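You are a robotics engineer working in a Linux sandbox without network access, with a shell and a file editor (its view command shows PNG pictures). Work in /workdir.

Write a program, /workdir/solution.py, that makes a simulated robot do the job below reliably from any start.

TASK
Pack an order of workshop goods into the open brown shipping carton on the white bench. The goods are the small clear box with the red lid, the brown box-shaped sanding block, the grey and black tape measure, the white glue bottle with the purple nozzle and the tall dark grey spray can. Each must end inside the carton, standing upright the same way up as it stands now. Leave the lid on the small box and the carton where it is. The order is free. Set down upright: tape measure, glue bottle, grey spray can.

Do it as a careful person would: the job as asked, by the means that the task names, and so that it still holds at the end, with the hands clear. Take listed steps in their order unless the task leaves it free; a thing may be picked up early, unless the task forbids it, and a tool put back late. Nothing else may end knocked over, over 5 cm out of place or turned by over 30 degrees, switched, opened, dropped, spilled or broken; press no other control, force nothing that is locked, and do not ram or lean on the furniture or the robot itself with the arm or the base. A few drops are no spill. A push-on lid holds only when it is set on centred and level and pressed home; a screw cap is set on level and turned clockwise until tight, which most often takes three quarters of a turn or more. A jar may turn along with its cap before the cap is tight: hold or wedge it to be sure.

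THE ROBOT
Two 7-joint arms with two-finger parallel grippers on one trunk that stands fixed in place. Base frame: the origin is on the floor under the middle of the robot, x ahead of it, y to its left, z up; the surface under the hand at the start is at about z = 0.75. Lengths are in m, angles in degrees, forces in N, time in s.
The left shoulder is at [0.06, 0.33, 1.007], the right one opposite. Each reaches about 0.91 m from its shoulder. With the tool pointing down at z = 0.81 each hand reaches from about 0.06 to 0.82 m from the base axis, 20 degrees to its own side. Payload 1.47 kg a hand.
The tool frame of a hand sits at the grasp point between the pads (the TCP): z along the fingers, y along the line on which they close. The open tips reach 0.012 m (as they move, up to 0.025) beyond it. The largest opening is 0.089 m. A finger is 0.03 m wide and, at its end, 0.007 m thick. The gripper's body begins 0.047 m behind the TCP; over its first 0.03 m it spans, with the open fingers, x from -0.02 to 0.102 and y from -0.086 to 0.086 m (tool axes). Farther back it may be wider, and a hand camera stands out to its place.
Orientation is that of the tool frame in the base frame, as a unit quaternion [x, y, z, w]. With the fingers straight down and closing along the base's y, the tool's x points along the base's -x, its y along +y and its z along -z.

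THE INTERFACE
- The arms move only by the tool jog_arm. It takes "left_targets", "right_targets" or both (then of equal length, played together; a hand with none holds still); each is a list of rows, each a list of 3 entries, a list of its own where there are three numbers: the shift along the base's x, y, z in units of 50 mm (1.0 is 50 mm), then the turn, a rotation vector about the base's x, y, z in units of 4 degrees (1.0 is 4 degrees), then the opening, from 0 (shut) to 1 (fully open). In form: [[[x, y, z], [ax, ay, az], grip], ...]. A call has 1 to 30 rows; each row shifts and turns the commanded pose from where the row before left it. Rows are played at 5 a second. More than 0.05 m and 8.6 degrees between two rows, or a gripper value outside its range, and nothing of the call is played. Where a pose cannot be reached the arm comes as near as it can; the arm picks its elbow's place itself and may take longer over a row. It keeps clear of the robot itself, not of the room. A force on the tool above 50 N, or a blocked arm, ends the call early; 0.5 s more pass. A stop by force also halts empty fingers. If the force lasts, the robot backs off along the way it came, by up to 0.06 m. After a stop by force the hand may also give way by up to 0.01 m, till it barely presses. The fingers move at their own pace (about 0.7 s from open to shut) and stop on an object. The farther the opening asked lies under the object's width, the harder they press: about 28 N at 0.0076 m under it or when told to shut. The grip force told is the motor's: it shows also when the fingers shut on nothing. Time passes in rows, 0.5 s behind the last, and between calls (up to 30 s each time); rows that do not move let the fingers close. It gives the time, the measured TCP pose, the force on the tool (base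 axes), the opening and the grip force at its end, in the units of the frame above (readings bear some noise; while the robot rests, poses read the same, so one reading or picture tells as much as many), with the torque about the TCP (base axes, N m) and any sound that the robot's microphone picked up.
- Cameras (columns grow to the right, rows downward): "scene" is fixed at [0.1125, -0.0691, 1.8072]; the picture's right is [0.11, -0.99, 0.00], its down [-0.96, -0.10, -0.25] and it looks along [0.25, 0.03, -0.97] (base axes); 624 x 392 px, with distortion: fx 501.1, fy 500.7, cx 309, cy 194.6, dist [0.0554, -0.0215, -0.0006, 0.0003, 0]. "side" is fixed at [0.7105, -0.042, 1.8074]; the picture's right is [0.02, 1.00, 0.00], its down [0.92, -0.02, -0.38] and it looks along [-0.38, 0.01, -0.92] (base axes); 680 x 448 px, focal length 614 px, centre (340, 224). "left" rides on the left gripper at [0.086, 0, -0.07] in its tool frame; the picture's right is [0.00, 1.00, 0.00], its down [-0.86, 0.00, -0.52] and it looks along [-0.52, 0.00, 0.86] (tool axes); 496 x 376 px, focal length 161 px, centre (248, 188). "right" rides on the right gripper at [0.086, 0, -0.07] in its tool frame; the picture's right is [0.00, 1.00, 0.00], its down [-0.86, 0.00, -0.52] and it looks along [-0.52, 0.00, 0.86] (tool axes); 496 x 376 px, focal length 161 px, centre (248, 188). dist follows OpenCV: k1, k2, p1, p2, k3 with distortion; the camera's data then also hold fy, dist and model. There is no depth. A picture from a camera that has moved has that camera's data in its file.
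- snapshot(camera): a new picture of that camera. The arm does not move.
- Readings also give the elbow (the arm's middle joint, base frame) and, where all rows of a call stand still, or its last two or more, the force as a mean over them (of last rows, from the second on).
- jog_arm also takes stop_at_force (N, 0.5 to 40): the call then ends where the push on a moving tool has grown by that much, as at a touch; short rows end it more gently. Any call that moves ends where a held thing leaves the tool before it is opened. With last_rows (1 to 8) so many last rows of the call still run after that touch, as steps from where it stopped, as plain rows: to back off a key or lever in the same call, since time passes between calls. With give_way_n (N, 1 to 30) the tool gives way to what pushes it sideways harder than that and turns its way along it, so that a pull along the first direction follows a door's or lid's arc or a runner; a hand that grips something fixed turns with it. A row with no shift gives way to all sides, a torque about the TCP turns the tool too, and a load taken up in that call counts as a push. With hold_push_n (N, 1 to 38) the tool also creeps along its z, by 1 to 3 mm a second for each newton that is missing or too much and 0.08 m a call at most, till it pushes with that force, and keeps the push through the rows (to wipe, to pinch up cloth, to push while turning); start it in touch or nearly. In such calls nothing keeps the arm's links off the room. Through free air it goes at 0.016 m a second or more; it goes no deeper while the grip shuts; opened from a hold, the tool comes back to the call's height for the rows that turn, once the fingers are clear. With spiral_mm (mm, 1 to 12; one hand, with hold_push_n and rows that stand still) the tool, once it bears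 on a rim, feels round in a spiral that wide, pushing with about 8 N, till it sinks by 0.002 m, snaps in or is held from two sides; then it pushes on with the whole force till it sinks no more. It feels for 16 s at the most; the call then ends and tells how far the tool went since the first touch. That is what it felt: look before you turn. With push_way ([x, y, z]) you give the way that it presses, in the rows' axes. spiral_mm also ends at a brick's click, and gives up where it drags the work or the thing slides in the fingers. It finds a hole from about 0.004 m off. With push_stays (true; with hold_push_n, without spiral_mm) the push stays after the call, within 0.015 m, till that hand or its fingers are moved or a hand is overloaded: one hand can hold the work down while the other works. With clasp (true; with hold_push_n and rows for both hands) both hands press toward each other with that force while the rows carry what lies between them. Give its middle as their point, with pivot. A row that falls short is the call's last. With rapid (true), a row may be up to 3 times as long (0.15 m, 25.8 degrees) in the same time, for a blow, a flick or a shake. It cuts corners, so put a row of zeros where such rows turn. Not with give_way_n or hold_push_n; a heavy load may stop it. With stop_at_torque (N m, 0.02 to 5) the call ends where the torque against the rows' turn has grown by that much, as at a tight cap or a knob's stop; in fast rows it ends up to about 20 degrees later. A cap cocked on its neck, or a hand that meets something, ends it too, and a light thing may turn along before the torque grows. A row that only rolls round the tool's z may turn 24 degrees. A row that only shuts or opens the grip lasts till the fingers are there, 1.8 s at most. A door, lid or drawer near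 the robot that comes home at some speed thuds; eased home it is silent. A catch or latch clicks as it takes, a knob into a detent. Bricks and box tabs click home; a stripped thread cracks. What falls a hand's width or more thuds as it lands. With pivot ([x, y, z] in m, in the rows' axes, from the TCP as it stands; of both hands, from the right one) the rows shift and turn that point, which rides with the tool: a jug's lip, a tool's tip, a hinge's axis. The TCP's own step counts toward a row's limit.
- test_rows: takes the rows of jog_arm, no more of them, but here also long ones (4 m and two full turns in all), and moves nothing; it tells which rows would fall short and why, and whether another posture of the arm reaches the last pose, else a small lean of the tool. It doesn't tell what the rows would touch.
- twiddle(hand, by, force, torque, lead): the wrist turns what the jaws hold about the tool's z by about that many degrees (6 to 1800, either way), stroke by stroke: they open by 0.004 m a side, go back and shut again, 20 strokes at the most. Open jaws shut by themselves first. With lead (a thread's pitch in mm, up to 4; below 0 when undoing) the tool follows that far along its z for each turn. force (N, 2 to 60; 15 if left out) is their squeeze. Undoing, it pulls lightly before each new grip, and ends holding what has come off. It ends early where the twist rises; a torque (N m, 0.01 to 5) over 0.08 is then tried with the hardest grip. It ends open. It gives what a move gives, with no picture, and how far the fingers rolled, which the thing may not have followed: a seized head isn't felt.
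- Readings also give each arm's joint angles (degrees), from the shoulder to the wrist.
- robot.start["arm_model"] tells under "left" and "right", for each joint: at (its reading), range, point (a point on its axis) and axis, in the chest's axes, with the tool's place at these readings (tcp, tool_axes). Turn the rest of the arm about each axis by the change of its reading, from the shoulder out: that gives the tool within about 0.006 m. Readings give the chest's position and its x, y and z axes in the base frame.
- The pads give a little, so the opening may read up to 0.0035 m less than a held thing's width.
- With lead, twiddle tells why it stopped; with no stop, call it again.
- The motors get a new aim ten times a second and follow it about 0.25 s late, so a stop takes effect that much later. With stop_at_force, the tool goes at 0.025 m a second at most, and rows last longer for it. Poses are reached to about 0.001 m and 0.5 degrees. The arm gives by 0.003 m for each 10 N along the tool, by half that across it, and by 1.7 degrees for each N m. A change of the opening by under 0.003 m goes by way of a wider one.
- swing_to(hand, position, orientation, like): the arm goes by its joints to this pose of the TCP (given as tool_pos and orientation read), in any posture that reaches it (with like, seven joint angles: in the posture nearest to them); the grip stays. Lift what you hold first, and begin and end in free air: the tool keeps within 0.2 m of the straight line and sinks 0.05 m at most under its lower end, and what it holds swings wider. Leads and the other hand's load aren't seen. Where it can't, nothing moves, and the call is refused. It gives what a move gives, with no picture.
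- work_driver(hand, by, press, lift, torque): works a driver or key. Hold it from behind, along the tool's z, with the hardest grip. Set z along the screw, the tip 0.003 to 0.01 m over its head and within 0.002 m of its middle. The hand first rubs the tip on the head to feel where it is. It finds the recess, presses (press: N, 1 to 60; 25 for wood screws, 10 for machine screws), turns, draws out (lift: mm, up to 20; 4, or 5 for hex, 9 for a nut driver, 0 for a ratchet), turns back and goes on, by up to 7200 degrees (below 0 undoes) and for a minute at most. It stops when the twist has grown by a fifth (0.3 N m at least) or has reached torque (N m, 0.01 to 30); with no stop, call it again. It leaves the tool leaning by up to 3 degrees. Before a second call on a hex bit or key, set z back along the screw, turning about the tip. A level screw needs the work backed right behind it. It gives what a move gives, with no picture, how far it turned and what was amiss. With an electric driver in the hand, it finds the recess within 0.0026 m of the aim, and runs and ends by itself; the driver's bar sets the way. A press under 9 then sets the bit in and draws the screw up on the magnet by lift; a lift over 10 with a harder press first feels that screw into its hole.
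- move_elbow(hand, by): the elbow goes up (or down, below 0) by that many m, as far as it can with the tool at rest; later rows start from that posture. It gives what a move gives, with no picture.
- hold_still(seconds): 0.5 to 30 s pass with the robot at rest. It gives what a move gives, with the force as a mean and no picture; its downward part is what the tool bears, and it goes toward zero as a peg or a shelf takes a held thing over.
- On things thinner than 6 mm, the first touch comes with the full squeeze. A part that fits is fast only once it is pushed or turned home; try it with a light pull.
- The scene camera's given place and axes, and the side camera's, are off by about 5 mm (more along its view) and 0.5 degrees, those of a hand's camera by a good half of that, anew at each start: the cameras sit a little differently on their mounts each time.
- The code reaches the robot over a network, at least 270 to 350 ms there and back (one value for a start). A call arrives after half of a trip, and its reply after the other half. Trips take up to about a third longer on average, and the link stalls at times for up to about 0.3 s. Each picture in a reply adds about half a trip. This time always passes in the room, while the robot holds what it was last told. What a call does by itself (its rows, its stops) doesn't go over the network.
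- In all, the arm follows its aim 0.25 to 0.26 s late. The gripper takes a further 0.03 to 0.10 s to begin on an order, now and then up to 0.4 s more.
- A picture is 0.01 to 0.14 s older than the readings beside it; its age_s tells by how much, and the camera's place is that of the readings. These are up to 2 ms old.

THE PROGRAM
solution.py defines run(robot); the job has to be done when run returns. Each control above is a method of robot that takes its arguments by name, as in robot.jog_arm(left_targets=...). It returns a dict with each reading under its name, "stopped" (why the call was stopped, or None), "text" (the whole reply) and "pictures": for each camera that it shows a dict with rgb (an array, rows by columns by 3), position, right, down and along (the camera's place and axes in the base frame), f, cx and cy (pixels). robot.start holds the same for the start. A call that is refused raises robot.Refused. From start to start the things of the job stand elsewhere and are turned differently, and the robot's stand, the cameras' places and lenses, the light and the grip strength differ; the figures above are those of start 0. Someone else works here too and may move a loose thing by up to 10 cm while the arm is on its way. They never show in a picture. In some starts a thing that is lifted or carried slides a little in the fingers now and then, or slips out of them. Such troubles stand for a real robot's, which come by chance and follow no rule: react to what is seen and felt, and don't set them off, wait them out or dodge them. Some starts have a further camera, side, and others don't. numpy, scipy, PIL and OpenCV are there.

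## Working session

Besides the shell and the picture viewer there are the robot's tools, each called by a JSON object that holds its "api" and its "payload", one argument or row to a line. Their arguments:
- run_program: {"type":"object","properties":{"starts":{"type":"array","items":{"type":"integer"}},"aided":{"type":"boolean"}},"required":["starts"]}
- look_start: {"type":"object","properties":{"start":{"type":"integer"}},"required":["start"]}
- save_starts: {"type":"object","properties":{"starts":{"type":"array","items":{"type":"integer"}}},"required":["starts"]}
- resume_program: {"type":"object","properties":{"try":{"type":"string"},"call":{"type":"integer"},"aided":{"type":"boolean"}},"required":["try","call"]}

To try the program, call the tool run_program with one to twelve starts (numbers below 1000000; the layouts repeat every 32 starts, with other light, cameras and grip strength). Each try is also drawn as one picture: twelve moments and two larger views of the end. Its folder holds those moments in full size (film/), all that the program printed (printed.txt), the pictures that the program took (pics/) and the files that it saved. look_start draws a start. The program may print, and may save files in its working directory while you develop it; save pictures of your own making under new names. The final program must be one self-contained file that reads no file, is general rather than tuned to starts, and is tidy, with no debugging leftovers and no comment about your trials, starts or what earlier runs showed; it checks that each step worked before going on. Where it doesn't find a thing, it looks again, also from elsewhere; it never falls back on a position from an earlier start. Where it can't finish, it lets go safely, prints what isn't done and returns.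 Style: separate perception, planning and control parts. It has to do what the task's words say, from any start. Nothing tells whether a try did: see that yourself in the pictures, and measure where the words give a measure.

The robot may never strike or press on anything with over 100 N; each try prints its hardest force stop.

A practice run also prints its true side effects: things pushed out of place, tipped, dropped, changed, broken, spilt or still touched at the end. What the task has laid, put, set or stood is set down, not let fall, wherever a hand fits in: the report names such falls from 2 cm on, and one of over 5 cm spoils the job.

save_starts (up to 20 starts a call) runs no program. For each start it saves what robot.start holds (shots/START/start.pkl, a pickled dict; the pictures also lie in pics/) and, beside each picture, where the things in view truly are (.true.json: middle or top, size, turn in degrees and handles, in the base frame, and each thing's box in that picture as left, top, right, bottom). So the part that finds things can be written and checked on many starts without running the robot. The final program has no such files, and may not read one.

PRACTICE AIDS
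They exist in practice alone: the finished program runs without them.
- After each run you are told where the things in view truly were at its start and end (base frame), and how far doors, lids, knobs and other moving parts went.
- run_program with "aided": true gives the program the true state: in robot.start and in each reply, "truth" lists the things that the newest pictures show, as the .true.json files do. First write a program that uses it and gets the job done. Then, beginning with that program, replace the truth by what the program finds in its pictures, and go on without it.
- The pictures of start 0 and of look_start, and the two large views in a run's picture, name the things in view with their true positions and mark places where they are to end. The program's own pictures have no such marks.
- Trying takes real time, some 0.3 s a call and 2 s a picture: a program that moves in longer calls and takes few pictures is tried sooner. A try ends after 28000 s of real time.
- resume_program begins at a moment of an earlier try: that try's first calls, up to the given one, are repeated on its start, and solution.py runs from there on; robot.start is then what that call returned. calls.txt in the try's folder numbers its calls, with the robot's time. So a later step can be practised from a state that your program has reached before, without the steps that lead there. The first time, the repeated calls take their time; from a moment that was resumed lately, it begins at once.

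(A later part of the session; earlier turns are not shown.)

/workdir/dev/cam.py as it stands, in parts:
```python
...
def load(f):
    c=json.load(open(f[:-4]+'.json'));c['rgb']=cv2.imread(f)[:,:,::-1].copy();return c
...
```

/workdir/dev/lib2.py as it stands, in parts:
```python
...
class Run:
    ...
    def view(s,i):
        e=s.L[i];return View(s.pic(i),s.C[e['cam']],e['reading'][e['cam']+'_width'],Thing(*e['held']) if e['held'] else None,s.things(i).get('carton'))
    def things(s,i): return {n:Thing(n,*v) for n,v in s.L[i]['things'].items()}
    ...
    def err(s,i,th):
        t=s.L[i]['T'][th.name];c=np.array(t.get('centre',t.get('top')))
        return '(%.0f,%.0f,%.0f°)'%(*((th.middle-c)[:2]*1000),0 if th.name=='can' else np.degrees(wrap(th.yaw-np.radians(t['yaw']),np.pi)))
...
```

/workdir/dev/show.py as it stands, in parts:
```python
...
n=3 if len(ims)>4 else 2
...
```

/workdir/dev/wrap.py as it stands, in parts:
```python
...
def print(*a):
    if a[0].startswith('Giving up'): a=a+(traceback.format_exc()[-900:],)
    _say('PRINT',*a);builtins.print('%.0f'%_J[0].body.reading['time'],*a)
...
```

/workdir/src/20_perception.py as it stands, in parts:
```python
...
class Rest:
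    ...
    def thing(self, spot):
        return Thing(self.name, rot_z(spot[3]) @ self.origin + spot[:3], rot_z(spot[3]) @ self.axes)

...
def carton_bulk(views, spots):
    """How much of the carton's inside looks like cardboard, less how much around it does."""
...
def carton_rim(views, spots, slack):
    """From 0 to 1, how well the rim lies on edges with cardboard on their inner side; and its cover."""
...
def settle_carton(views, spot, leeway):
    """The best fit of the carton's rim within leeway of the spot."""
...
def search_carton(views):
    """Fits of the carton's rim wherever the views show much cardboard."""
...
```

```bash
cd /workdir && grep -n "next_step\|PRINT\|find_carton\|STOP\|stopped" runs/025_start42/log.txt | sed 's/ cpu.*//' | cut -c1-260
```

```text
21:35   find_carton carton(0.662,-0.172,94)[e 0,-2,-0]
28:47   find_carton carton(0.663,-0.172,94)[e 1,-2,-0]
35:47   next_step right box(0.351,-0.290,90)[e 1,0,-0] room 25 lean 0 pose [ 0.351 -0.378  0.81   1.563  0.   ] -> right box(0.708,-0.109,-101)[e 358,181,-11] room 10 lean 0 pose [ 0.69  -0.2    0.816  7.659  0.   ]
56:118     jog r touch_down<lower [ 0.691 -0.199  0.817] [79.  0.] w 0.05 F [0.2, 0.8, -0.5] elb 2 stopped in row 19 (right hand): the force on the tool changed by as mu
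61:127   next_step right block(0.369,-0.011,92)[e 1,-0,0] room 25 lean 0 pose [ 0.37  -0.036  0.777 -1.535  0.   ] -> right block(0.629,-0.249,-116)[e 261,-238,-28] room 20 lean 0 pose [ 0.64  -0.227  0.783  7.397  0.   ]
87:169     jog r touch_down<lower [ 0.642 -0.227  0.92 ] [64.  0.] w 0.0627 F [1.0, -0.5, 0.0] elb 2 stopped in row 16 (right hand): the force on the tool changed by as mu
88:176     jog r touch_down<lower [ 0.638 -0.226  0.903] [64. -0.] w 0.0627 F [0.6, -0.6, 0.7] elb 2 stopped in row 15 (right hand): the force on the tool changed by as mu
89:180     jog r touch_down<lower [ 0.64  -0.228  0.902] [64. -0.] w 0.0627 F [1.1, 1.1, 1.0] elb 2 stopped in row 5 (right hand): the force on the tool changed by as muc
96:190     jog r touch_down<lower [ 0.675 -0.243  0.873] [49.  0.] w 0.062 F [0.6, 0.1, -0.5] elb 2 stopped in row 22 (right hand): the force on the tool changed by as mu
97:198     jog r touch_down<lower [ 0.676 -0.243  0.872] [49.  0.] w 0.062 F [-0.5, 0.0, -0.6] elb 2 stopped in row 5 (right hand): the force on the tool changed by as muc
104:210     jog r touch_down<lower [ 0.642 -0.239  0.864] [109.  -0.] w 0.062 F [-0.6, 0.9, 0.6] elb 1 stopped in row 23 (right hand): the force on the tool changed by as mu
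105:220     jog r touch_down<lower [ 0.642 -0.239  0.864] [109.  -0.] w 0.062 F [-0.1, 0.3, 0.4] elb 1 stopped in row 4 (right hand): the force on the tool changed by as muc
112:229     jog r touch_down<lower [ 0.679 -0.237  0.943] [94.  0.] w 0.062 F [0.4, -0.1, 0.3] elb 1 stopped in row 14 (right hand): the force on the tool changed by as mu
113:236     jog r touch_down<lower [ 0.678 -0.235  0.942] [94.  0.] w 0.062 F [-1.9, 0.2, 0.9] elb 1 stopped in row 6 (right hand): the force on the tool changed by as muc
117:253     jog r touch_down<lower [ 0.369 -0.038  0.868] [-89.  -0.] w 0.062 F [0.1, -0.8, -0.3] elb 0 stopped in row 22 (right hand): the force on the tool changed by as mu
118:262     jog r touch_down<lower [ 0.368 -0.036  0.868] [-89.  -0.] w 0.062 F [-0.4, -0.6, -0.3] elb 0 stopped in row 4 (right hand): the force on the tool changed by as muc
123:267   next_step right block(0.368,-0.031,91)[e -2,38,0] room 25 lean 15 pose [ 0.368 -0.031  0.777  1.595  0.262] -> right block(0.629,-0.249,-131)[e 259,-180,-42] room 13 lean 15 pose [ 0.629 -0.249  0.783  3.993  0.262]
130:281 PRINT Looking again: the sanding block is at another place now.
131:281   next_step right block(0.370,-0.069,91)[e -0,0,-0] room 25 lean 15 pose [ 0.37  -0.069  0.777  1.587  0.262] -> right block(0.629,-0.249,-131)[e 259,-180,-42] room 13 lean 15 pose [ 0.629 -0.249  0.783  3.993  0.262]
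148:310 PRINT Looking again: the sanding block is no longer between the fingers.
149:310   next_step right block(0.370,-0.070,91)[e 5,93,0] room 25 lean 0 pose [ 0.37  -0.095  0.777 -1.552  0.   ] -> right block(0.618,-0.235,-161)[e 253,-72,-72] room 9 lean 0 pose [ 0.642 -0.227  0.783  6.611  0.   ]
158:323 PRINT Looking again: the sanding block is at another place now.
159:323   next_step right block(0.364,-0.165,91)[e -1,-2,0] room 25 lean 15 pose [ 0.364 -0.165  0.777 -1.548  0.262] -> right block(0.629,-0.249,-131)[e 264,-86,-42] room 13 lean 15 pose [ 0.629 -0.249  0.783  3.993  0.262]
183:368     jog r touch_down<lower [ 0.629 -0.248  0.781] [-131.   15.] w 0.062 F [-0.7, -0.5, 0.2] elb 2 stopped in row 19 (right hand): the force on the tool changed by as mu
188:377   next_step right tape(0.472,0.160,81)[e 1,-0,8] room 25 lean 0 pose [0.472 0.16  0.798 1.416 0.   ] -> right tape(0.611,-0.092,-41)[e 140,-252,66] room 14 lean 0 pose [ 0.611 -0.092  0.804  5.564  0.   ]
211:416     jog r touch_down<lower [ 0.611 -0.09   0.923] [-41.   0.] w 0.0318 F [0.3, -0.2, -1.9] elb 3 stopped in row 18 (right hand): the force on the tool changed by as mu
212:423     jog r touch_down<lower [ 0.61  -0.093  0.918] [-42.   0.] w 0.0318 F [-0.4, -0.2, -2.0] elb 3 stopped in row 7 (right hand): the force on the tool changed by as muc
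219:434     jog r touch_down<lower [ 0.611 -0.092  0.905] [34. -0.] w 0.0318 F [0.0, 0.3, -4.1] elb 1 stopped in row 20 (right hand): the force on the tool changed by as mu
220:443     jog r touch_down<lower [ 0.611 -0.091  0.903] [34.  0.] w 0.0318 F [0.1, 0.1, -0.8] elb 2 stopped in row 6 (right hand): the force on the tool changed by as muc
228:458     jog r touch_down<lower [ 0.61  -0.092  0.849] [-116.   -0.] w 0.0318 F [0.7, -0.5, -2.6] elb 6 stopped in row 26 (right hand): the force on the tool changed by as mu
229:468     jog r touch_down<lower [ 0.61  -0.092  0.849] [-116.   -0.] w 0.0318 F [-0.3, 0.0, -2.5] elb 6 stopped in row 2 (right hand): the force on the tool changed by as muc
234:474   next_step right glue(0.398,0.318,-20)[e 0,0,-5] room 25 lean 30 pose [ 0.387  0.322  0.85  -0.084  0.524] -> right glue(0.725,-0.265,-56)[e 327,-583,-41] room 19 lean 30 pose [ 0.719 -0.255  0.856  5.302  0.524]
255:510     jog r touch_down<lower [ 0.718 -0.254  0.986] [-57.  30.] w 0.0445 F [-0.6, -0.3, -1.5] elb 3 stopped in row 17 (right hand): the force on the tool changed by as mu
256:517     jog r touch_down<lower [ 0.719 -0.255  0.985] [-56.  30.] w 0.0445 F [0.0, 1.1, -2.1] elb 3 stopped in row 5 (right hand): the force on the tool changed by as muc
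263:543     jog r touch_down<lower [ 0.603 -0.185  0.849] [123.  30.] w 0.0435 F [-0.5, 0.1, -1.7] elb 0 stopped in row 23 (right hand): the force on the tool changed by as mu
268:553   next_step right can(0.461,0.032,0)[e 0,-1,0] room 25 lean 30 pose [ 0.461  0.032  0.932 -0.524  0.524] -> right can(0.731,-0.245,19)[e 270,-278,0] room 20 lean 30 pose [ 0.731 -0.245  0.938  5.826  0.524]
289:581     jog r rise<set_down [0.458 0.033 1.195] [-30.  30.] w 0.0 F [-0.3, 0.1, 0.6] elb 0 stopped in row 12 (right hand): the held thing left the tool; the comm
290:584 PRINT Looking again: the spray can slipped out of the fingers.
303:602   find_carton carton(0.852,-0.159,115)[e 2,-1,-1]
313:602   next_step right block(0.629,-0.248,-131)[e -1,-3,-0] room 24 lean -30 pose [ 0.606 -0.275  0.785 -2.29  -0.524] -> right block(0.430,-0.080,-100)[e -200,166,31] room 25 lean -30 pose [ 0.424 -0.114  0.779  4.538 -0.524]
338:641     jog r touch_down<lower [ 0.425 -0.116  0.94 ] [-100.  -30.] w 0.0001 F [0.0, -0.4, 0.6] elb 1 stopped in row 14 (right hand): the held thing left the tool; the comm
340:649 PRINT Looking again: the sanding block slipped out of the fingers.
354:670   find_carton carton(0.851,-0.160,116)[e 1,-2,-0]
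364:670   next_step right glue(0.597,-0.175,124)[e -2,-0,11] room 21 lean -35 pose [ 0.59  -0.165  0.856  2.161 -0.611] -> right glue(0.330,0.220,-40)[e -269,395,27] room 25 lean -35 pose [ 0.339  0.212  0.85   5.585 -0.611]
386:725     jog r touch_down<lower [0.339 0.212 0.851] [-40. -35.] w 0.0411 F [-0.1, 0.5, -1.6] elb 0 stopped in row 17 (right hand): the force on the tool changed by as mu
391:734   next_step right tape(0.610,-0.092,-116)[e -1,-1,-0] room 15 lean -30 pose [ 0.604 -0.105  0.801 -2.028 -0.524] -> right tape(0.410,-0.280,-120)[e -201,-189,-4] room 25 lean -30 pose [ 0.403 -0.293  0.795  4.189 -0.524]
412:765     jog r touch_down<lower [ 0.402 -0.292  0.819] [-120.  -30.] w 0.0322 F [-0.8, -0.4, -1.4] elb 0 stopped in row 6 (right hand): the force on the tool changed by as muc
413:769     jog r touch_down<lower [ 0.403 -0.292  0.819] [-120.  -30.] w 0.0322 F [-0.1, 1.2, -2.5] elb 0 stopped in row 4 (right hand): the force on the tool changed by as muc
418:775   next_step left can(0.492,0.166,168,lying)[e 0,1,0 tilt90] room 25 lean -60 pose [ 0.496  0.183  0.779 -1.783  0.524] -> left can(0.470,0.120,160)[e -22,-45,0 tilt90] room 25 lean -60 pose [ 0.469  0.116  0.875  4.363 -1.047]
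443:822     jog l touch_down<lower [0.467 0.113 0.88 ] [-110.  -60.] w 0.0512 F [-0.1, -0.9, -3.6] elb 2 stopped in row 15 (left hand): the force on the tool changed by as muc
444:826     jog l touch_down<lower [0.468 0.114 0.88 ] [-110.  -60.] w 0.0512 F [0.2, 0.5, -3.2] elb 2 stopped in row 4 (left hand): the force on the tool changed by as much
449:833   next_step right glue(0.330,0.220,-40)[e -0,-0,1] room 25 lean 30 pose [0.33  0.22  0.904 0.873 0.524] -> right glue(0.862,-0.208,176)[e 532,-428,37] room 14 lean 30 pose [ 0.862 -0.208  0.91   6.207  0.524]
473:906     jog r touch_down<lower [ 0.861 -0.208  0.914] [-4. 30.] w 0.0291 F [0.0, -0.2, -1.2] elb 3 stopped in row 17 (right hand): the force on the tool changed by as mu
478:915 PRINT Looking again: the glue bottle is not seen standing where it was put.
491:935   find_carton carton(0.851,-0.160,116)[e 1,-2,-0]
501:935   next_step right can(0.469,0.118,160)[e 0,1,0] room 25 lean 30 pose [0.469 0.118 0.932 0.436 0.524] -> right can(0.777,-0.126,71)[e 308,-243,0] room 15 lean 30 pose [ 0.777 -0.126  0.938  6.731  0.524]
522:998     jog r touch_down<lower [ 0.777 -0.125  0.942] [26. 30.] w 0.052 F [0.3, -0.8, -1.9] elb 0 stopped in row 17 (right hand): the force on the tool changed by as mu
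523:1002     jog r touch_down<lower [ 0.776 -0.126  0.942] [26. 30.] w 0.052 F [0.2, 1.1, -0.8] elb 0 stopped in row 6 (right hand): the force on the tool changed by as muc
528:1009   next_step none
535:1024   find_carton carton(0.851,-0.160,116)[e 1,-2,-0]
568:1065   find_carton carton(0.851,-0.160,116)[e 1,-2,-0]
572:1065   next_step none
575:1084 PRINT Not standing in the carton: sanding block, tape measure.
```

View /workdir/runs/025_start42/film.png

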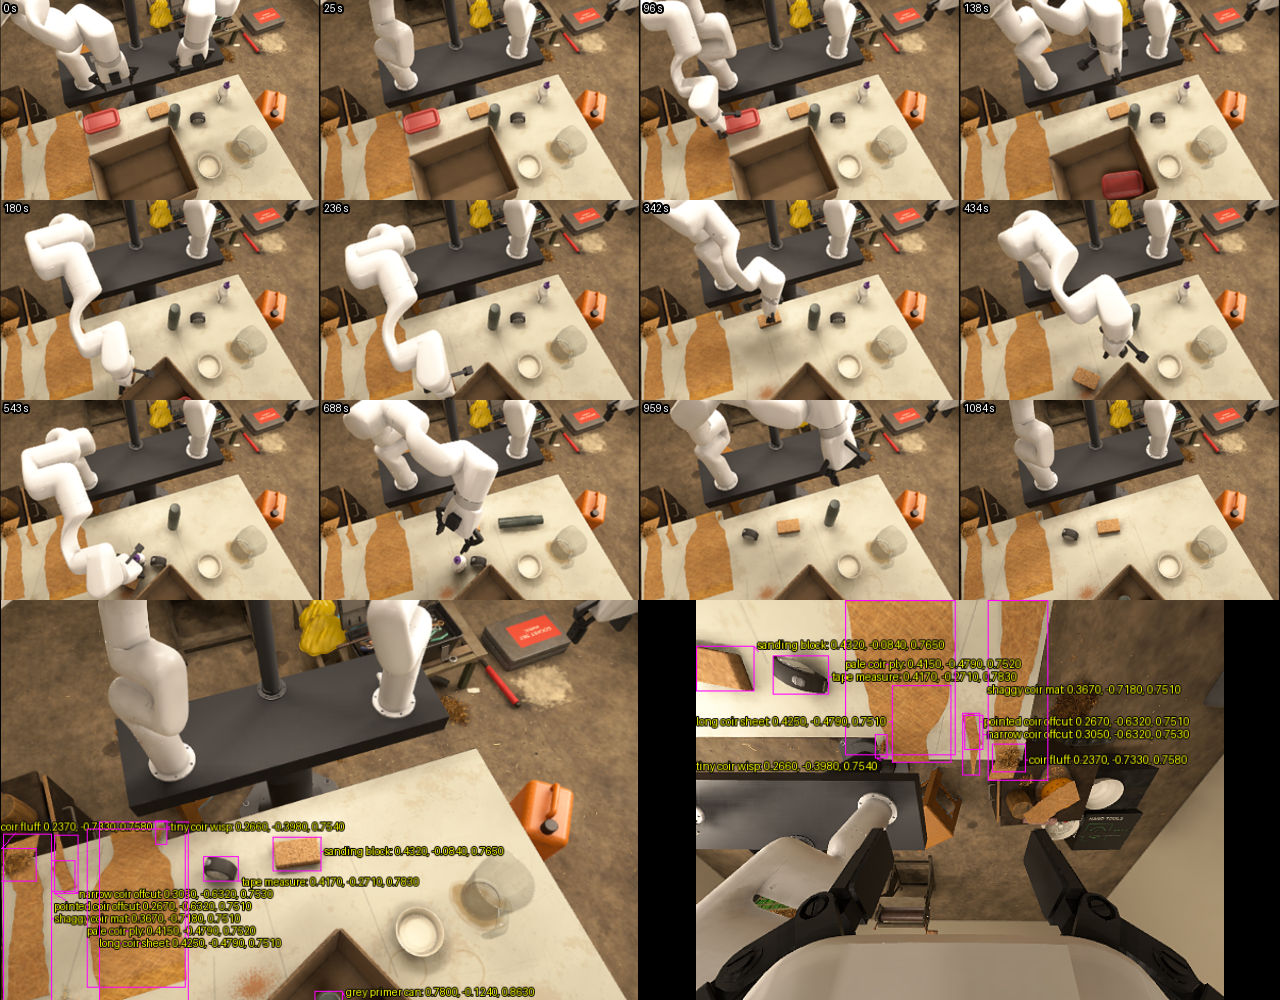

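```bash
cd /workdir && sed -n 57,100p runs/025_start42/log.txt | sed 's/ cpu.*//' | cut -c1-220; grep -n "" runs/025_start42/calls.txt | sed -n 36,50p | cut -c1-200
```

```text
122     jog r set_opening<transfer [ 0.691 -0.199  0.817] [79. -0.] w 0.0647 F [0.2, 0.6, 0.5] elb 2 
124     jog r rise<transfer [ 0.672 -0.202  1.074] [79. -0.] w 0.0647 F [-0.5, 1.1, -0.4] elb 1 
127   pic 10 right transfer<take<pack
127   refit box(0.709,-0.107,-100)[e -0,-1,1] q0.57 c1.0
127   next_step right block(0.369,-0.011,92)[e 1,-0,0] room 25 lean 0 pose [ 0.37  -0.036  0.777 -1.535  0.   ] -> right block(0.629,-0.249,-116)[e 261,-238,-28] room 20 lean 0 pose [ 0.64  -0.227  0.783  7.397  0.   ]
127     jog r swing_over<travel [ 0.632 -0.21   1.139] [79. -0.] w 0.0887 F [0.2, 0.4, 0.6] elb 1 
133     swi r swing<<genexpr> [ 0.371 -0.036  1.14 ] [-88.   0.] w 0.0887 F [0.1, 0.7, -0.1] elb 0 
138     jog r travel<hover [ 0.37  -0.036  1.043] [-88.  -0.] w 0.0887 F [0.0, -0.6, -0.3] elb 0 
140   pic 11 right hover<close_on<transfer
140   refit tape(0.469,0.164,76)[e -2,4,3] q0.49 c1.0
140   nearby tape(0.469,0.164,76)[e -2,4,3] q0.49 c1.0
140   refit block(0.367,-0.012,92)[e -1,-1,-0] q0.74 c1.0
140   nearby block(0.367,-0.012,92)[e -1,-1,-0] q0.74 c1.0
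140     jog r reach_down<home_in [ 0.367 -0.037  0.853] [-88.   0.] w 0.0887 F [-0.6, -1.3, -0.1] elb 0 
150   pic 12 right home_in<close_on<transfer
150   refit block(0.367,-0.012,91)[e -1,-1,-1] q0.75 c1.0
150   nearby block(0.367,-0.012,91)[e -1,-1,-1] q0.75 c1.0
150   refit block(0.367,-0.012,91)[e -1,-1,-1] q0.80 c2.0
150     jog r reach_down<close_on [ 0.369 -0.037  0.778] [-89.   0.] w 0.0887 F [1.0, 0.5, 0.0] elb 0 
154   pic 13 right close_on<transfer<take
154   refit block(0.368,-0.012,91)[e -0,-1,-1] q0.67 c1.0
154   has_moved False block(0.367,-0.012,91)[e -1,-1,-1] q0.72 c1.0
154     jog r set_opening<close_on [ 0.369 -0.037  0.778] [-89.  -0.] w 0.0622 F [-0.8, -0.3, 0.2] elb 0 
157     jog r rise<set_down [ 0.366 -0.037  1.043] [-89.   0.] w 0.0627 F [1.2, 0.6, -0.2] elb 0 
161     jog r travel<set_down [ 0.614 -0.209  1.041] [49.  0.] w 0.0627 F [-0.3, -1.2, 0.4] elb 1 
168     jog r travel<set_down [ 0.639 -0.226  1.041] [64. -0.] w 0.0627 F [-0.7, -0.8, 0.8] elb 1 
169   pic 14 right place_is_free<set_down<transfer
169   track_carton carton(0.663,-0.172,94)[e -118,11,-17]
169   refit box(0.720,-0.114,-124)[e -86,-7,-41] q0.05 c0.7
169   nearby box(0.806,-0.108,-82)[e -0,-1,1] q0.67 c0.2
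169     jog r touch_down<lower [ 0.642 -0.227  0.92 ] [64.  0.] w 0.0627 F [1.0, -0.5, 0.0] elb 2 stopped in row 16 (right hand): the force on the tool changed by as mu
176     jog r touch_down<lower [ 0.638 -0.226  0.903] [64. -0.] w 0.0627 F [0.6, -0.6, 0.7] elb 2 stopped in row 15 (right hand): the force on the tool changed by as mu
180     jog r touch_down<lower [ 0.64  -0.228  0.902] [64. -0.] w 0.0627 F [1.1, 1.1, 1.0] elb 2 stopped in row 5 (right hand): the force on the tool changed by as muc
182     jog r rise<set_down [ 0.64  -0.225  1.042] [64. -0.] w 0.062 F [0.2, 0.0, -0.2] elb 1 
184     jog r travel<set_down [ 0.676 -0.244  1.042] [49.  0.] w 0.062 F [-0.4, -0.4, -1.1] elb 1 
190   pic 15 right place_is_free<set_down<transfer
190   track_carton carton(0.663,-0.172,94)[e -153,-1,-20]
190   refit box(0.705,-0.108,-88)[e -132,-14,-7] q0.03 c0.8
190   nearby box(0.705,-0.108,-88)[e -132,-14,-7] q0.03 c0.8
190     jog r touch_down<lower [ 0.675 -0.243  0.873] [49.  0.] w 0.062 F [0.6, 0.1, -0.5] elb 2 stopped in row 22 (right hand): the force on the tool changed by as mu
198     jog r touch_down<lower [ 0.676 -0.243  0.872] [49.  0.] w 0.062 F [-0.5, 0.0, -0.6] elb 2 stopped in row 5 (right hand): the force on the tool changed by as muc
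200     jog r rise<set_down [ 0.676 -0.243  1.04 ] [49. -0.] w 0.062 F [-0.8, -0.1, -0.3] elb 1 
203     jog r travel<set_down [ 0.64  -0.238  1.044] [109.   0.] w 0.062 F [-0.2, -0.2, -0.7] elb 0 
210   pic 16 right place_is_free<set_down<transfer
36:36 106.3 s jog_arm
37:37 106.7 s snapshot
38:38 117.7 s jog_arm
39:39 122.3 s jog_arm
40:40 123.8 s jog_arm
41:41 127.0 s jog_arm
42:42 127.5 s snapshot
43:43 133.2 s jog_arm
44:44 138.0 s swing_to
45:45 139.9 s jog_arm
46:46 140.3 s snapshot
47:47 149.6 s jog_arm
48:48 149.9 s snapshot
49:49 154.5 s jog_arm
50:50 154.8 s snapshot
```

```bash
cd /workdir && cat dev/show.py | head -30; python3 - <<'EOF'
import pickle
d=pickle.load(open('runs/025_start42/log2.pkl','rb'))
for i,l in enumerate(d['log'][:20]):
    t={x['name']:x for x in l['truth']}
    print(i,l['reading']['time'],l['tag'][:20],*[(n[:6],t[n].get('centre',t[n].get('top')),t[n]['yaw'],t[n].get('tilt')) for n in('carton','sanding block') if n in t])
EOF
ls runs/025_start42/film; sed -n 51,58p runs/025_start42/calls.txt
```

```text
exec(open('/workdir/dev/lib2.py').read())
ims=[];R={}
for a in sys.argv[2:]:
    d,I=a.split(':')
    if d not in R: R[d]=Run(d,400)
    for i in I.split(','):
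        im=R[d].pic(int(i))['rgb'].copy();cv2.putText(im,d[4:]+':'+i,(4,14),0,.5,(255,255,0),1);ims.append(im)
n=3 if len(ims)>4 else 2
while len(ims)%n: ims.append(ims[0]*0)
cv2.imwrite('/workdir/tmp/'+sys.argv[1]+'.png',np.vstack([np.hstack(ims[k:k+n]) for k in range(0,len(ims),n)])[...,::-1])
0 16.8 look_over<survey<run ('carton', [0.662, -0.17, 0.756], 94.0, None) ('sandin', [0.368, -0.011, 0.765], -88.0, 0)
1 21.1 look_over<survey<run ('carton', [0.662, -0.17, 0.756], 94.0, None) ('sandin', [0.368, -0.011, 0.765], -88.0, 0)
2 30.5 look_over<survey<run ('carton', [0.662, -0.17, 0.756], 94.0, None) ('sandin', [0.368, -0.011, 0.765], -88.0, 0)
3 34.7 look_over<survey<run ('carton', [0.662, -0.17, 0.756], 94.0, None) ('sandin', [0.368, -0.011, 0.765], -88.0, 0)
4 41.7 look_over<look_into_ ('carton', [0.662, -0.17, 0.756], 94.0, None) ('sandin', [0.368, -0.011, 0.765], -88.0, 0)
5 46.6 look_over<look_into_ ('carton', [0.662, -0.17, 0.756], 94.0, None) ('sandin', [0.368, -0.011, 0.765], -88.0, 0)
6 81.8 hover<close_on<trans ('carton', [0.662, -0.17, 0.756], 94.0, None) ('sandin', [0.368, -0.011, 0.765], -88.0, 0)
7 91.2 home_in<close_on<tra ('carton', [0.662, -0.17, 0.756], 94.0, None) ('sandin', [0.368, -0.011, 0.765], -88.0, 0)
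8 96.3 close_on<transfer<ta ('carton', [0.662, -0.17, 0.756], 94.0, None) ('sandin', [0.368, -0.011, 0.765], -88.0, 0)
9 106.3 place_is_free<set_do ('carton', [0.662, -0.17, 0.756], 94.0, None) ('sandin', [0.368, -0.011, 0.765], -88.0, 0)
10 127.0 transfer<take<pack ('carton', [0.662, -0.17, 0.756], 94.0, None) ('sandin', [0.368, -0.011, 0.765], -88.0, 0)
11 139.9 hover<close_on<trans ('carton', [0.662, -0.17, 0.756], 94.0, None) ('sandin', [0.368, -0.011, 0.765], -88.0, 0)
12 149.6 home_in<close_on<tra ('carton', [0.662, -0.17, 0.756], 94.0, None) ('sandin', [0.368, -0.011, 0.765], -88.0, 0)
13 154.5 close_on<transfer<ta ('carton', [0.662, -0.17, 0.756], 94.0, None) ('sandin', [0.368, -0.011, 0.765], -88.0, 0)
14 169.2 place_is_free<set_do ('carton', [0.781, -0.183, 0.756], 111.0, None) ('sandin', [0.634, -0.234, 0.984], 61.0, 61)
15 189.5 place_is_free<set_do ('carton', [0.816, -0.171, 0.756], 114.0, None) ('sandin', [0.671, -0.25, 0.983], 48.0, 62)
16 210.2 place_is_free<set_do ('carton', [0.837, -0.163, 0.756], 116.0, None) ('sandin', [0.642, -0.246, 0.985], 107.0, 63)
17 229.3 place_is_free<set_do ('carton', [0.84, -0.162, 0.756], 116.0, None) ('sandin', [0.677, -0.246, 0.985], 94.0, 62)
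18 267.4 transfer<take<pack ('carton', [0.841, -0.161, 0.756], 116.0, None) ('sandin', [0.37, -0.069, 0.765], -89.0, 0)
19 280.8 hover<close_on<trans ('carton', [0.841, -0.161, 0.756], 116.0, None) ('sandin', [0.37, -0.069, 0.765], -89.0, 0)
00_0s.png
01_25s.png
02_96s.png
03_138s.png
04_180s.png
05_236s.png
06_342s.png
07_434s.png
08_543s.png
09_688s.png
10_959s.png
11_1084s.png
51 157.3 s jog_arm
52 160.6 s jog_arm
53 167.5 s jog_arm
54 169.2 s jog_arm
55 169.5 s snapshot
56 176.3 s jog_arm
57 180.1 s jog_arm
58 182.0 s jog_arm
```

```bash
cd /workdir && cat dev/slides.py; cat dev/lib2.py; python3 dev/slides.py '02*' | head -60; python3 dev/show.py a 025_start42:13,14,15,16
```

```text
import re,sys,glob
for d in sorted(sum((glob.glob('/workdir/runs/'+a) for a in sys.argv[1:]),[])):
    out=[];cur=("?",0,0);inj=False;z=None
    for l in (open(d+'/log.txt') if glob.glob(d+'/log.txt') else []):
        m=re.search(r'next_step (\w+) (\w+)\(.*? lean (-?\d+) pose \[(.*?)\] -> .*? pose \[(.*?)\]',l)
        if m: cur=(m[2],int(m[3]),float(m[5].split()[2]));inj=False;z=None
        if 'INJECT' in l: inj=True
        m=re.search(r'(?:touch_down<lower|descend<touch_down) \[(.*?)\]',l)
        if m: z=float(m[1].split()[2])
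        if 'set_opening<transfer' in l and z: out.append('%s/%d:%+.0f'%(cur[0],cur[1],(z-cur[2])*1000))
        if 'slipped' in l: out.append('%s/%d:%s'%(cur[0],cur[1],'inj' if inj else 'OUT'))
    print(d.split('/')[-1],' '.join(out))
import time,sys,pickle,glob
for f in('src/10_model','src/20_perception','src/30_plan','dev/data'): exec(open(f'/workdir/{f}.py').read())
np.set_printoptions(precision=3,suppress=True,linewidth=200)
NM={'peg box':'box','sanding block':'block','tape measure':'tape','glue bottle':'glue','grey primer can':'can','carton':'carton'}
def tru(tr): return {NM[t['name']]:t for t in tr or [] if t['name'] in NM}
class Run:
    def __init__(s,d,limit=120):
        d=glob.glob('/workdir/runs/'+d)[0];s.name=d.split('/')[-1];D=pickle.load(open(d+'/log2.pkl','rb'));s.L=D['log'][:limit];s.start=D['start'];T=tru(s.start.get('truth'))
        for e in s.L:
            T=dict(T);T.update(tru(e['truth']));e['T']=T
        s.C={}
        for h in HANDS:
            I=[i for i,e in enumerate(s.L) if e['cam']==h and e['tag'].startswith('look_over')][:2]
            if I: s.C[h]=HandCamera([s.pic(i) for i in I])
    def pic(s,i): p=dict(s.L[i]['pic']);p['rgb']=cv2.imdecode(p['rgb'],1);return p
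    def view(s,i):
        e=s.L[i];return View(s.pic(i),s.C[e['cam']],e['reading'][e['cam']+'_width'],Thing(*e['held']) if e['held'] else None,s.things(i).get('carton'))
    def things(s,i): return {n:Thing(n,*v) for n,v in s.L[i]['things'].items()}
    def true(s,i,n):
        t=s.L[i]['T'][n];c=t.get('centre',t.get('top'))
        return standing(n,c[0],c[1],0.75 if n=='carton' else c[2]-KINDS[n].height/2+(0.004 if n=='box' else 0),np.radians(t['yaw']))
    def err(s,i,th):
        t=s.L[i]['T'][th.name];c=np.array(t.get('centre',t.get('top')))
        return '(%.0f,%.0f,%.0f°)'%(*((th.middle-c)[:2]*1000),0 if th.name=='can' else np.degrees(wrap(th.yaw-np.radians(t['yaw']),np.pi)))
def draw(v,things,col=(0,255,0),im=None):
    if im is None: im=v.picture['rgb'].copy();im[v.clear<.5]//=2
    for t in things:
        P=[t.to_world(c) for _,c in t.kind.parts] or [t.to_world(ring(.1645,.1245,0,.22))]
        for p in P: cv2.polylines(im,[cv2.convexHull((v.project(p)[0]*8).round().astype(np.int32))],True,col,1,cv2.LINE_AA,3)
    return im
020_start15 box/0:+0 block/0:+1 tape/15:+8 glue/-35:OUT glue/-35:OUT glue/60:+3 glue/-35:+1 can/0:OUT can/0:OUT can/0:+5
020_start25 box/0:+1 box/0:+1 block/0:+0 tape/0:+6 glue/-35:OUT can/15:+3 glue/70:-2 glue/0:+6
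020_start39 box/0:+0 block/0:+0 tape/30:+0 glue/45:+1 can/0:+1
020_start4 box/0:+1 block/0:+1 tape/30:+1 tape/0:+0 glue/30:+1 glue/15:+0 can/0:+0
020_start57 box/0:+2 box/0:+1 block/0:+0 tape/30:+2 glue/-35:+1 can/15:+2
020_start7 box/0:+0 block/0:+9 tape/30:+0 glue/30:+5 can/30:OUT can/30:+2
021_start6 
022_start18 box/0:+0 block/0:+8 tape/30:+5 glue/15:+3 can/30:+7
022_start29 box/0:+2 block/0:+7 tape/0:+1 glue/-35:+5 can/30:+5
023_start38 box/0:+1 block/0:+4 tape/57:-6 tape/0:+1 glue/30:OUT glue/-35:+3 can/15:+2
024_start38 
025_start19 box/0:+2 block/0:+1 tape/0:+0 glue/30:+0 can/0:+0
025_start23 box/0:-1 block/0:+1 tape/0:+1 glue/-35:+0 can/0:-1
025_start30 box/0:+2 block/0:+0 tape/0:+0 glue/45:+0 can/15:+0
025_start42 box/0:+1 block/0:+85 block/15:-2 tape/0:+45 glue/30:-7 can/30:OUT block/-30:OUT glue/-35:+1 tape/-30:+24 can/-60:+5 glue/30:+4 can/30:+4
025_start44 box/0:+1 block/0:+0 tape/0:+1 glue/30:+0 can/0:+1
025_start45 box/0:+1 block/0:+2 tape/0:+1 glue/30:+0 can/15:OUT can/15:+1
025_start49 box/0:+1 block/0:+5 tape/0:OUT tape/55:OUT tape/65:+1 tape/0:+5 glue/30:OUT glue/30:OUT glue/30:OUT glue/30:+2 can/15:+0
```

View /workdir/tmp/a.png

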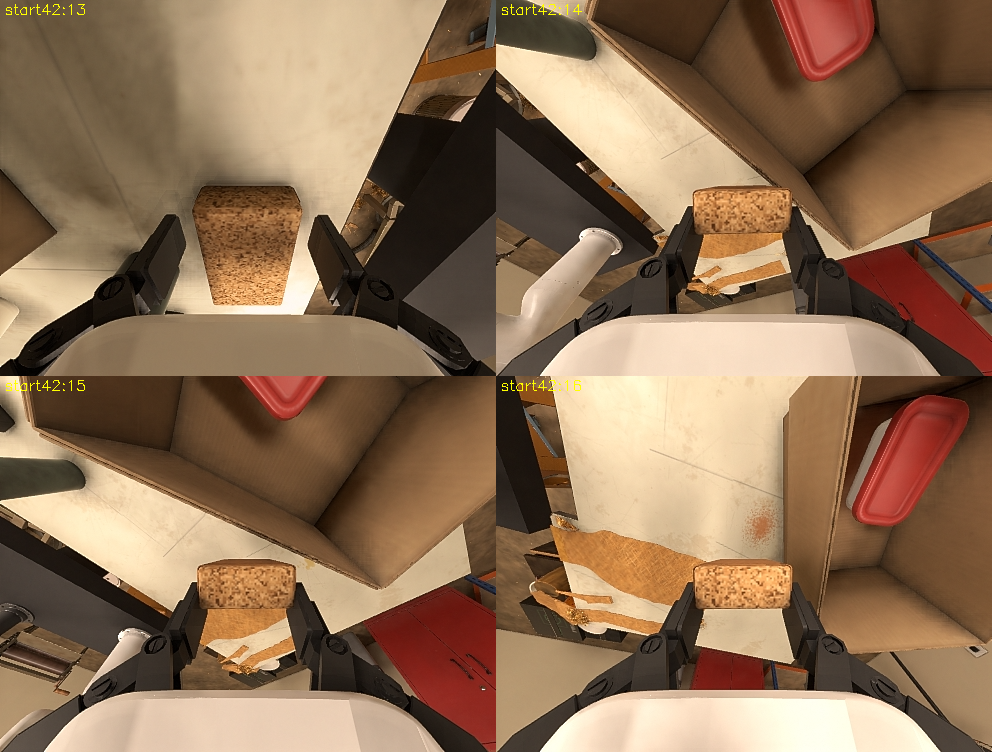

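```bash
cd /workdir && for d in runs/01[5-9]* runs/02*; do [ -f $d/log.txt ] && grep -H "left the tool" $d/log.txt | sed 's/runs.//; s/.log.txt//; s/ F .*stopped in/ /; s/(.*//; s/  */ /g'; done | cut -c1-130
cat > dev/pivots.py <<'EOF'
import pickle,glob,sys,numpy as np
NM={'box':'peg box','block':'sanding block','tape':'tape measure','glue':'glue bottle','can':'grey primer can'}
for d in sorted(sum((glob.glob('/workdir/runs/'+a) for a in sys.argv[1:]),[])):
    if not glob.glob(d+'/log2.pkl'): continue
    out=[]
    for l in pickle.load(open(d+'/log2.pkl','rb'))['log']:
        if l['held'] and l['truth']:
            n,o,a=l['held'];t=[x for x in l['truth'] if x['name']==NM[n]]
            off=(-a.T@o)[:2]
            if t: out.append('%s(%.0f):%d'%(n,1000*np.hypot(*off),t[0].get('tilt',0)))
    print(d.split('/')[-1],*out)
EOF
python3 dev/pivots.py '018*' '02*'
```

```text
015_start25:473 jog r transfer<take [0.402 0.285 1.118] [111. 30.] w 0.0001 row 11 
016_start10:163 jog r transfer<take [ 0.37 -0.01 0.933] [91. 31.] w 0.0 row 9 
016_start10:343 jog r travel<set_down [0.453 0.212 1.163] [50. 30.] w 0.0 row 8 
016_start10:815 jog l transfer<take [0.327 0.008 0.9 ] [172. -21.] w 0.0002 row 7 
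016_start25:475 jog r transfer<take [0.431 0.322 1.081] [94. 31.] w 0.0001 row 9 
016_start25:532 jog r transfer<take [0.445 0.331 1.077] [76. 30.] w 0.0001 row 9 
016_start25:592 jog r travel<set_down [0.549 0.115 1.159] [54. 30.] w 0.0 row 11 
016_start7:277 jog r transfer<take [ 0.411 -0.007 0.962] [74. 30.] w 0.0 row 9 
016_start7:341 jog r transfer<take [ 0.41 -0.009 1.054] [-107. -0.] w 0.0 row 12 
018_start10:212 jog r transfer<take [0.475 0.174 0.974] [72. 0.] w 0.0 row 10 
018_start13:217 jog r transfer<take [0.344 0.05 0.975] [-142. -1.] w 0.0 row 10 
018_start17:283 jog r transfer<take [0.459 0.346 1.047] [62. 30.] w 0.0 row 8 
018_start17:342 jog r transfer<take [0.453 0.327 1.104] [66. 31.] w 0.0 row 10 
018_start25:437 jog r transfer<take [ 0.272 -0.138 0.922] [-73. -0.] w 0.0001 row 8 
018_start25:513 jog r travel<set_down [ 0.34 -0.085 1.052] [66. -0.] w 0.0003 row 11 
018_start25:626 jog r transfer<take [0.442 0.32 1.007] [121. 45.] w 0.0 row 9 
018_start7:639 jog l touch_down<lower [0.371 0.004 1.056] [-170. 60.] w 0.0001 row 11 
020_start15:284 jog r rise<set_down [0.507 0.152 1.007] [140. -35.] w 0.0 row 8 
020_start15:350 jog r travel<set_down [ 0.456 -0.114 1.115] [ 40. -35.] w 0.0 row 24 
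020_start15:536 jog r rise<set_down [ 0.512 -0.009 1.079] [-180. -1.] w 0.0 row 8 
020_start15:596 jog r rise<set_down [ 0.497 -0.019 1.198] [180. 0.] w 0.0 row 12 
020_start25:403 jog r rise<set_down [0.421 0.292 1.115] [-70. -35.] w 0.0001 row 12 
020_start7:327 jog r rise<set_down [0.499 0.069 1.071] [105. 30.] w 0.0001 row 8 
022_start18:97 jog r run<<module> [0.393 0.064 0.851] [-45. -30.] w 0.0004 row 8 
022_start29:96 jog r run<<module> [0.368 0.007 0.851] [-139. 40.] w 0.0 row 8 
023_start38:557 jog l travel<set_down [0.44 0.043 1.035] [-180. 30.] w 0.0 row 14 
025_start42:581 jog r rise<set_down [0.458 0.033 1.195] [-30. 30.] w 0.0 row 12 
025_start42:641 jog r touch_down<lower [ 0.425 -0.116 0.94 ] [-100. -30.] w 0.0001 row 14 
025_start45:325 jog r rise<set_down [0.524 0.079 1.075] [90. 15.] w 0.0 row 8 
025_start49:217 jog r travel<set_down [ 0.483 -0.142 1.061] [119. 0.] w 0.0 row 9 
025_start49:291 jog l touch_down<lower [ 0.403 -0.065 0.837] [10. 55.] w 0.0002 row 18 
025_start49:539 jog r rise<set_down [0.453 0.335 1.044] [31. 30.] w 0.0 row 8 
025_start49:593 jog r rise<set_down [0.46 0.351 1.028] [55. 30.] w 0.0 row 8 
025_start49:647 jog r rise<set_down [0.457 0.349 1.038] [44. 30.] w 0.0 row 8 
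018_start10 box(93):0 block(25):2 tape(15):4 glue(0):1 can(0):1
018_start12 box(93):0 block(0):0 tape(15):1 glue(12):1 can(0):0
018_start13 box(93):0 block(0):0 tape(0):2 glue(12):1 can(0):0
018_start17 box(93):0 block(0):0 tape(15):0 can(0):0
018_start24 box(93):1 block(0):0 tape(0):4 glue(12):1 can(0):0
018_start25 box(93):1 box(93):0 block(0):0 glue(12):1 can(0):1
018_start7 box(93):0 block(0):1 tape(15):1 glue(12):1 can(0):0 can(0):0 can(0):0 can(0):0 can(4):0
020_start15 box(93):1 block(25):1 tape(15):4 glue(8):0 glue(12):1 can(0):0
020_start25 box(93):1 box(93):0 block(0):0 tape(15):3 can(0):0 glue(8):0 glue(0):0
020_start39 box(93):1 block(0):0 tape(0):1 glue(12):2 can(0):0
020_start4 box(93):0 block(0):0 tape(15):0 tape(15):1 glue(12):2 glue(0):0 can(0):0
020_start57 box(93):1 block(0):0 tape(0):0 glue(12):1 can(0):0
020_start7 box(93):0 block(0):1 tape(0):0 glue(0):1 can(0):1
021_start6
022_start18 box(93):0 block(0):0 tape(0):4 glue(0):1 can(0):1
022_start29 box(93):0 block(0):1 tape(15):1 glue(12):1 can(0):1
023_start38 box(93):0 block(0):1 tape(10):2 tape(15):1 glue(12):0 can(0):0
025_start19 box(93):0 block(0):0 tape(15):0 glue(12):0 can(0):1
025_start23 box(93):0 block(0):0 tape(15):1 glue(12):1 can(0):0
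025_start30 box(93):0 block(0):1 tape(15):0 glue(12):0 can(0):1
025_start42 box(93):0 block(25):61 block(25):62 block(25):63 block(25):62 block(0):1 tape(0):0 tape(0):0 tape(0):1 glue(12):1 glue(12):1 block(35):1 glue(12):0 tape(15):0 can(4):1 glue(0):2 can(0):0
025_start44 box(93):0 box(93):0 box(93):1 block(0):0 tape(15):1 glue(0):0 can(0):1
025_start45 box(93):0 block(0):1 tape(15):2 glue(12):0 can(0):1
025_start49 box(93):0 block(0):0 tape(12):8 tape(12):2 tape(15):4 glue(0):0 can(0):1
```

```bash
cd /workdir && cat > dev/tcarton.py <<'EOF'
exec(open('/workdir/dev/lib2.py').read())
for d in sys.argv[1:]:
    R=Run(d,400);out=[]
    for i,e in enumerate(R.L):
        if not e['tag'].startswith(('place_is_free',)): continue
        v=R.view(i);c=R.things(i)['carton'];s=settle_carton([v],np.r_[c.origin,c.yaw],0.03)
        o='%d:%.2f/%.1f%s'%(i,s.quality,s.cover,R.err(i,s.thing))
        if not s.convincing and s.cover>0.3:
            t0=time.time();f=search_carton([v]);b=carton_bulk([v],np.array([np.r_[x.thing.origin,x.thing.yaw] for x in f]));k=np.argmax(0.3*b+[x.quality for x in f]);x=f[k]
            o+='=>%.2f/%.1f b%.2f%s'%(x.quality,x.cover,b[k],R.err(i,x.thing))
        out.append(o)
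    print(R.name,*out,flush=True)
EOF
python3 dev/tcarton.py 025_start42 025_start49 025_start44 025_start30 020_start15 020_start25 020_start7 025_start19
```

```text
025_start42 9:0.13/0.1(-22,-32,7°) 14:0.18/0.3(-140,18,-20°)=>0.32/0.3 b0.35(1,-3,-0°) 15:0.17/0.3(-176,17,-24°) 16:0.11/0.3(-205,-39,-27°)=>0.23/0.2 b0.31(1,-3,1°) 17:0.20/0.3(-204,-35,-33°) 27:0.10/0.6(-193,-10,-23°)=>0.16/0.2 b0.33(30,-94,48°) 32:0.16/0.3(-213,-41,-32°)=>0.38/0.2 b0.24(-13,-9,1°) 33:0.16/0.5(-185,-28,-28°)=>0.32/0.3 b0.40(-2,-1,0°) 34:0.13/0.4(-212,-10,-31°)=>0.25/0.4 b0.30(14,-32,1°) 39:0.15/0.2(-153,-10,-16°) 40:0.13/0.4(-190,-50,-25°)=>0.41/0.5 b0.27(1,1,0°) 52:0.34/0.3(-3,-6,3°) 60:0.00/0.0(-29,-32,-9°) 65:0.03/0.1(-5,22,10°) 70:0.00/0.0(-29,-32,-9°) 75:0.42/0.8(1,-1,-0°) 84:0.41/0.8(1,-1,-1°)
025_start49 9:0.05/0.0(-8,-29,-8°) 14:0.34/0.3(-1,-1,0°) 26:0.23/0.3(4,-6,-1°)=>0.23/0.3 b0.30(2,-6,-1°) 37:0.23/0.3(-5,-1,0°)=>0.22/0.1 b0.36(28,-51,14°) 42:0.36/0.5(-1,-2,-0°) 68:0.29/0.5(1,-2,0°) 73:0.41/0.9(-0,-2,0°)
025_start44 9:0.42/0.6(-0,25,-0°) 10:0.43/0.6(-1,-0,-0°) 11:0.41/0.5(-1,1,0°) 16:0.40/0.3(2,-4,1°) 21:0.38/0.4(-4,-2,-0°) 26:0.33/0.6(6,-2,0°) 31:0.34/0.7(-4,0,0°)
025_start30 9:0.06/0.1(-23,-27,9°) 14:0.36/0.3(-0,-1,1°) 19:0.42/0.5(2,-2,-0°) 24:0.06/0.1(31,20,10°) 29:0.42/0.8(2,-1,0°)
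020_start15 9:0.02/0.1(-32,37,5°) 14:0.37/0.3(-2,-0,1°) 19:0.37/0.6(-1,-1,-0°) 38:0.00/0.0(-29,-30,-9°) 43:0.26/0.3(1,5,-0°) 62:0.38/0.7(-2,1,-0°)
020_start25 9:0.00/0.0(-30,-29,-9°) 14:0.14/0.1(10,1,-3°) 21:0.42/0.3(3,-2,-0°) 26:0.40/0.5(-1,-1,-1°) 38:0.35/0.6(-0,3,-0°) 43:0.30/0.3(3,3,0°) 48:0.43/0.5(3,-2,0°)
020_start7 9:0.12/0.1(-14,-21,7°) 14:0.37/0.3(-2,2,-1°) 19:0.37/0.5(0,-1,-0°) 24:0.43/0.6(2,2,-0°) 36:0.38/0.5(2,-8,-0°)
025_start19 9:0.10/0.0(-22,-16,-7°) 14:0.31/0.3(1,1,1°) 19:0.39/0.5(1,-0,-0°) 24:0.34/0.3(2,2,0°) 29:0.42/0.7(-1,-2,-1°)
```

```bash
cd /workdir && cat > dev/tcarton.py <<'EOF'
exec(open('/workdir/dev/lib2.py').read())
for d in sys.argv[1:]:
    R=Run(d,400);out=[]
    for i,e in enumerate(R.L):
        if not e['tag'].startswith(('place_is_free',)): continue
        v=R.view(i);c=R.things(i)['carton'];q,cv=carton_rim([v],np.r_[c.origin,c.yaw][None],0.005);q,cv=q[0],cv[0]
        if cv<0.15: continue
        o='%d:%.2f/%.1f'%(i,q,cv)
        if q<0.24:
            t0=time.time();f=search_carton([v])+[settle_carton([v],np.r_[c.origin,c.yaw],0.035)];b=carton_bulk([v],np.array([np.r_[x.thing.origin,x.thing.yaw] for x in f]));k=np.argmax(0.3*b+[x.quality for x in f]);x=f[k]
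            o+='%s=>%.2f/%.1f%s'%(R.err(i,c),x.quality,x.cover,R.err(i,x.thing))
        out.append(o)
    print(R.name,*out,flush=True)
EOF
python3 dev/tcarton.py $(cd runs; ls -d 025* 020* 022* 023* 018*)
```

```text
018_start10
018_start12
018_start13
018_start17
018_start24
018_start25
018_start7
020_start15 14:0.31/0.3 19:0.36/0.6 43:0.21/0.3(1,0,-0°)=>0.26/0.3(1,5,-0°) 62:0.35/0.7
020_start25 21:0.34/0.3 26:0.36/0.5 38:0.34/0.6 43:0.29/0.3 48:0.38/0.5
020_start39 14:0.19/0.3(2,3,-0°)=>0.30/0.2(-241,51,-43°) 19:0.33/0.4 29:0.39/0.7
020_start4 9:0.36/0.5 14:0.33/0.3 24:0.40/0.4 35:0.38/0.7 40:0.35/0.7
020_start57 21:0.22/0.3(1,-1,-0°)=>0.29/0.3(-1,7,-0°) 26:0.27/0.4 31:0.28/0.3 36:0.32/0.5
020_start7 14:0.36/0.2 19:0.35/0.5 24:0.44/0.5 36:0.34/0.3
022_start18 20:0.33/0.3 25:0.31/0.4 30:0.37/0.7 35:0.28/0.3
022_start29 20:0.38/0.3 25:0.32/0.4 30:0.39/0.3 35:0.30/0.5
023_start38 15:0.37/0.5 20:0.38/0.5 36:0.32/0.4 50:0.20/0.3(1,1,0°)=>0.27/0.3(-3,-3,0°) 55:0.40/0.7
025_start19 14:0.25/0.3 19:0.37/0.5 24:0.37/0.3 29:0.37/0.7
025_start23 17:0.28/0.3 22:0.38/0.4 27:0.31/0.3 32:0.38/0.8
025_start30 14:0.35/0.3 19:0.42/0.5 29:0.42/0.8
025_start42 14:0.10/0.3(-118,11,-17°)=>0.32/0.3(1,-3,-0°) 15:0.11/0.3(-153,-1,-20°)=>0.33/0.3(1,-1,-0°) 16:0.06/0.3(-174,-9,-22°)=>0.23/0.2(1,-3,1°) 17:0.10/0.3(-177,-10,-22°)=>0.29/0.2(-20,-12,-1°) 27:0.10/0.6(-178,-11,-22°)=>0.16/0.2(30,-94,48°) 32:0.06/0.4(-178,-11,-22°)=>0.38/0.2(-13,-9,1°) 33:0.09/0.5(-179,-11,-22°)=>0.32/0.3(-2,-1,0°) 34:0.10/0.3(-180,-12,-22°)=>0.25/0.4(14,-32,1°) 40:0.07/0.4(-187,-14,-22°)=>0.41/0.5(1,1,0°) 52:0.31/0.3 75:0.41/0.8 84:0.40/0.8
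025_start44 9:0.38/0.5 10:0.24/0.5 11:0.38/0.5 16:0.27/0.3 21:0.32/0.4 26:0.29/0.6 31:0.29/0.7
025_start45 9:0.31/0.5 14:0.32/0.3 19:0.30/0.5 24:0.22/0.3(1,-2,0°)=>0.28/0.4(-2,-5,-0°) 36:0.42/0.6
025_start49 14:0.30/0.3 26:0.22/0.3(-1,-2,0°)=>0.23/0.3(2,-6,-1°) 37:0.20/0.3(-1,-2,0°)=>0.22/0.1(28,-51,14°) 42:0.33/0.5 68:0.28/0.5 73:0.38/0.9
```

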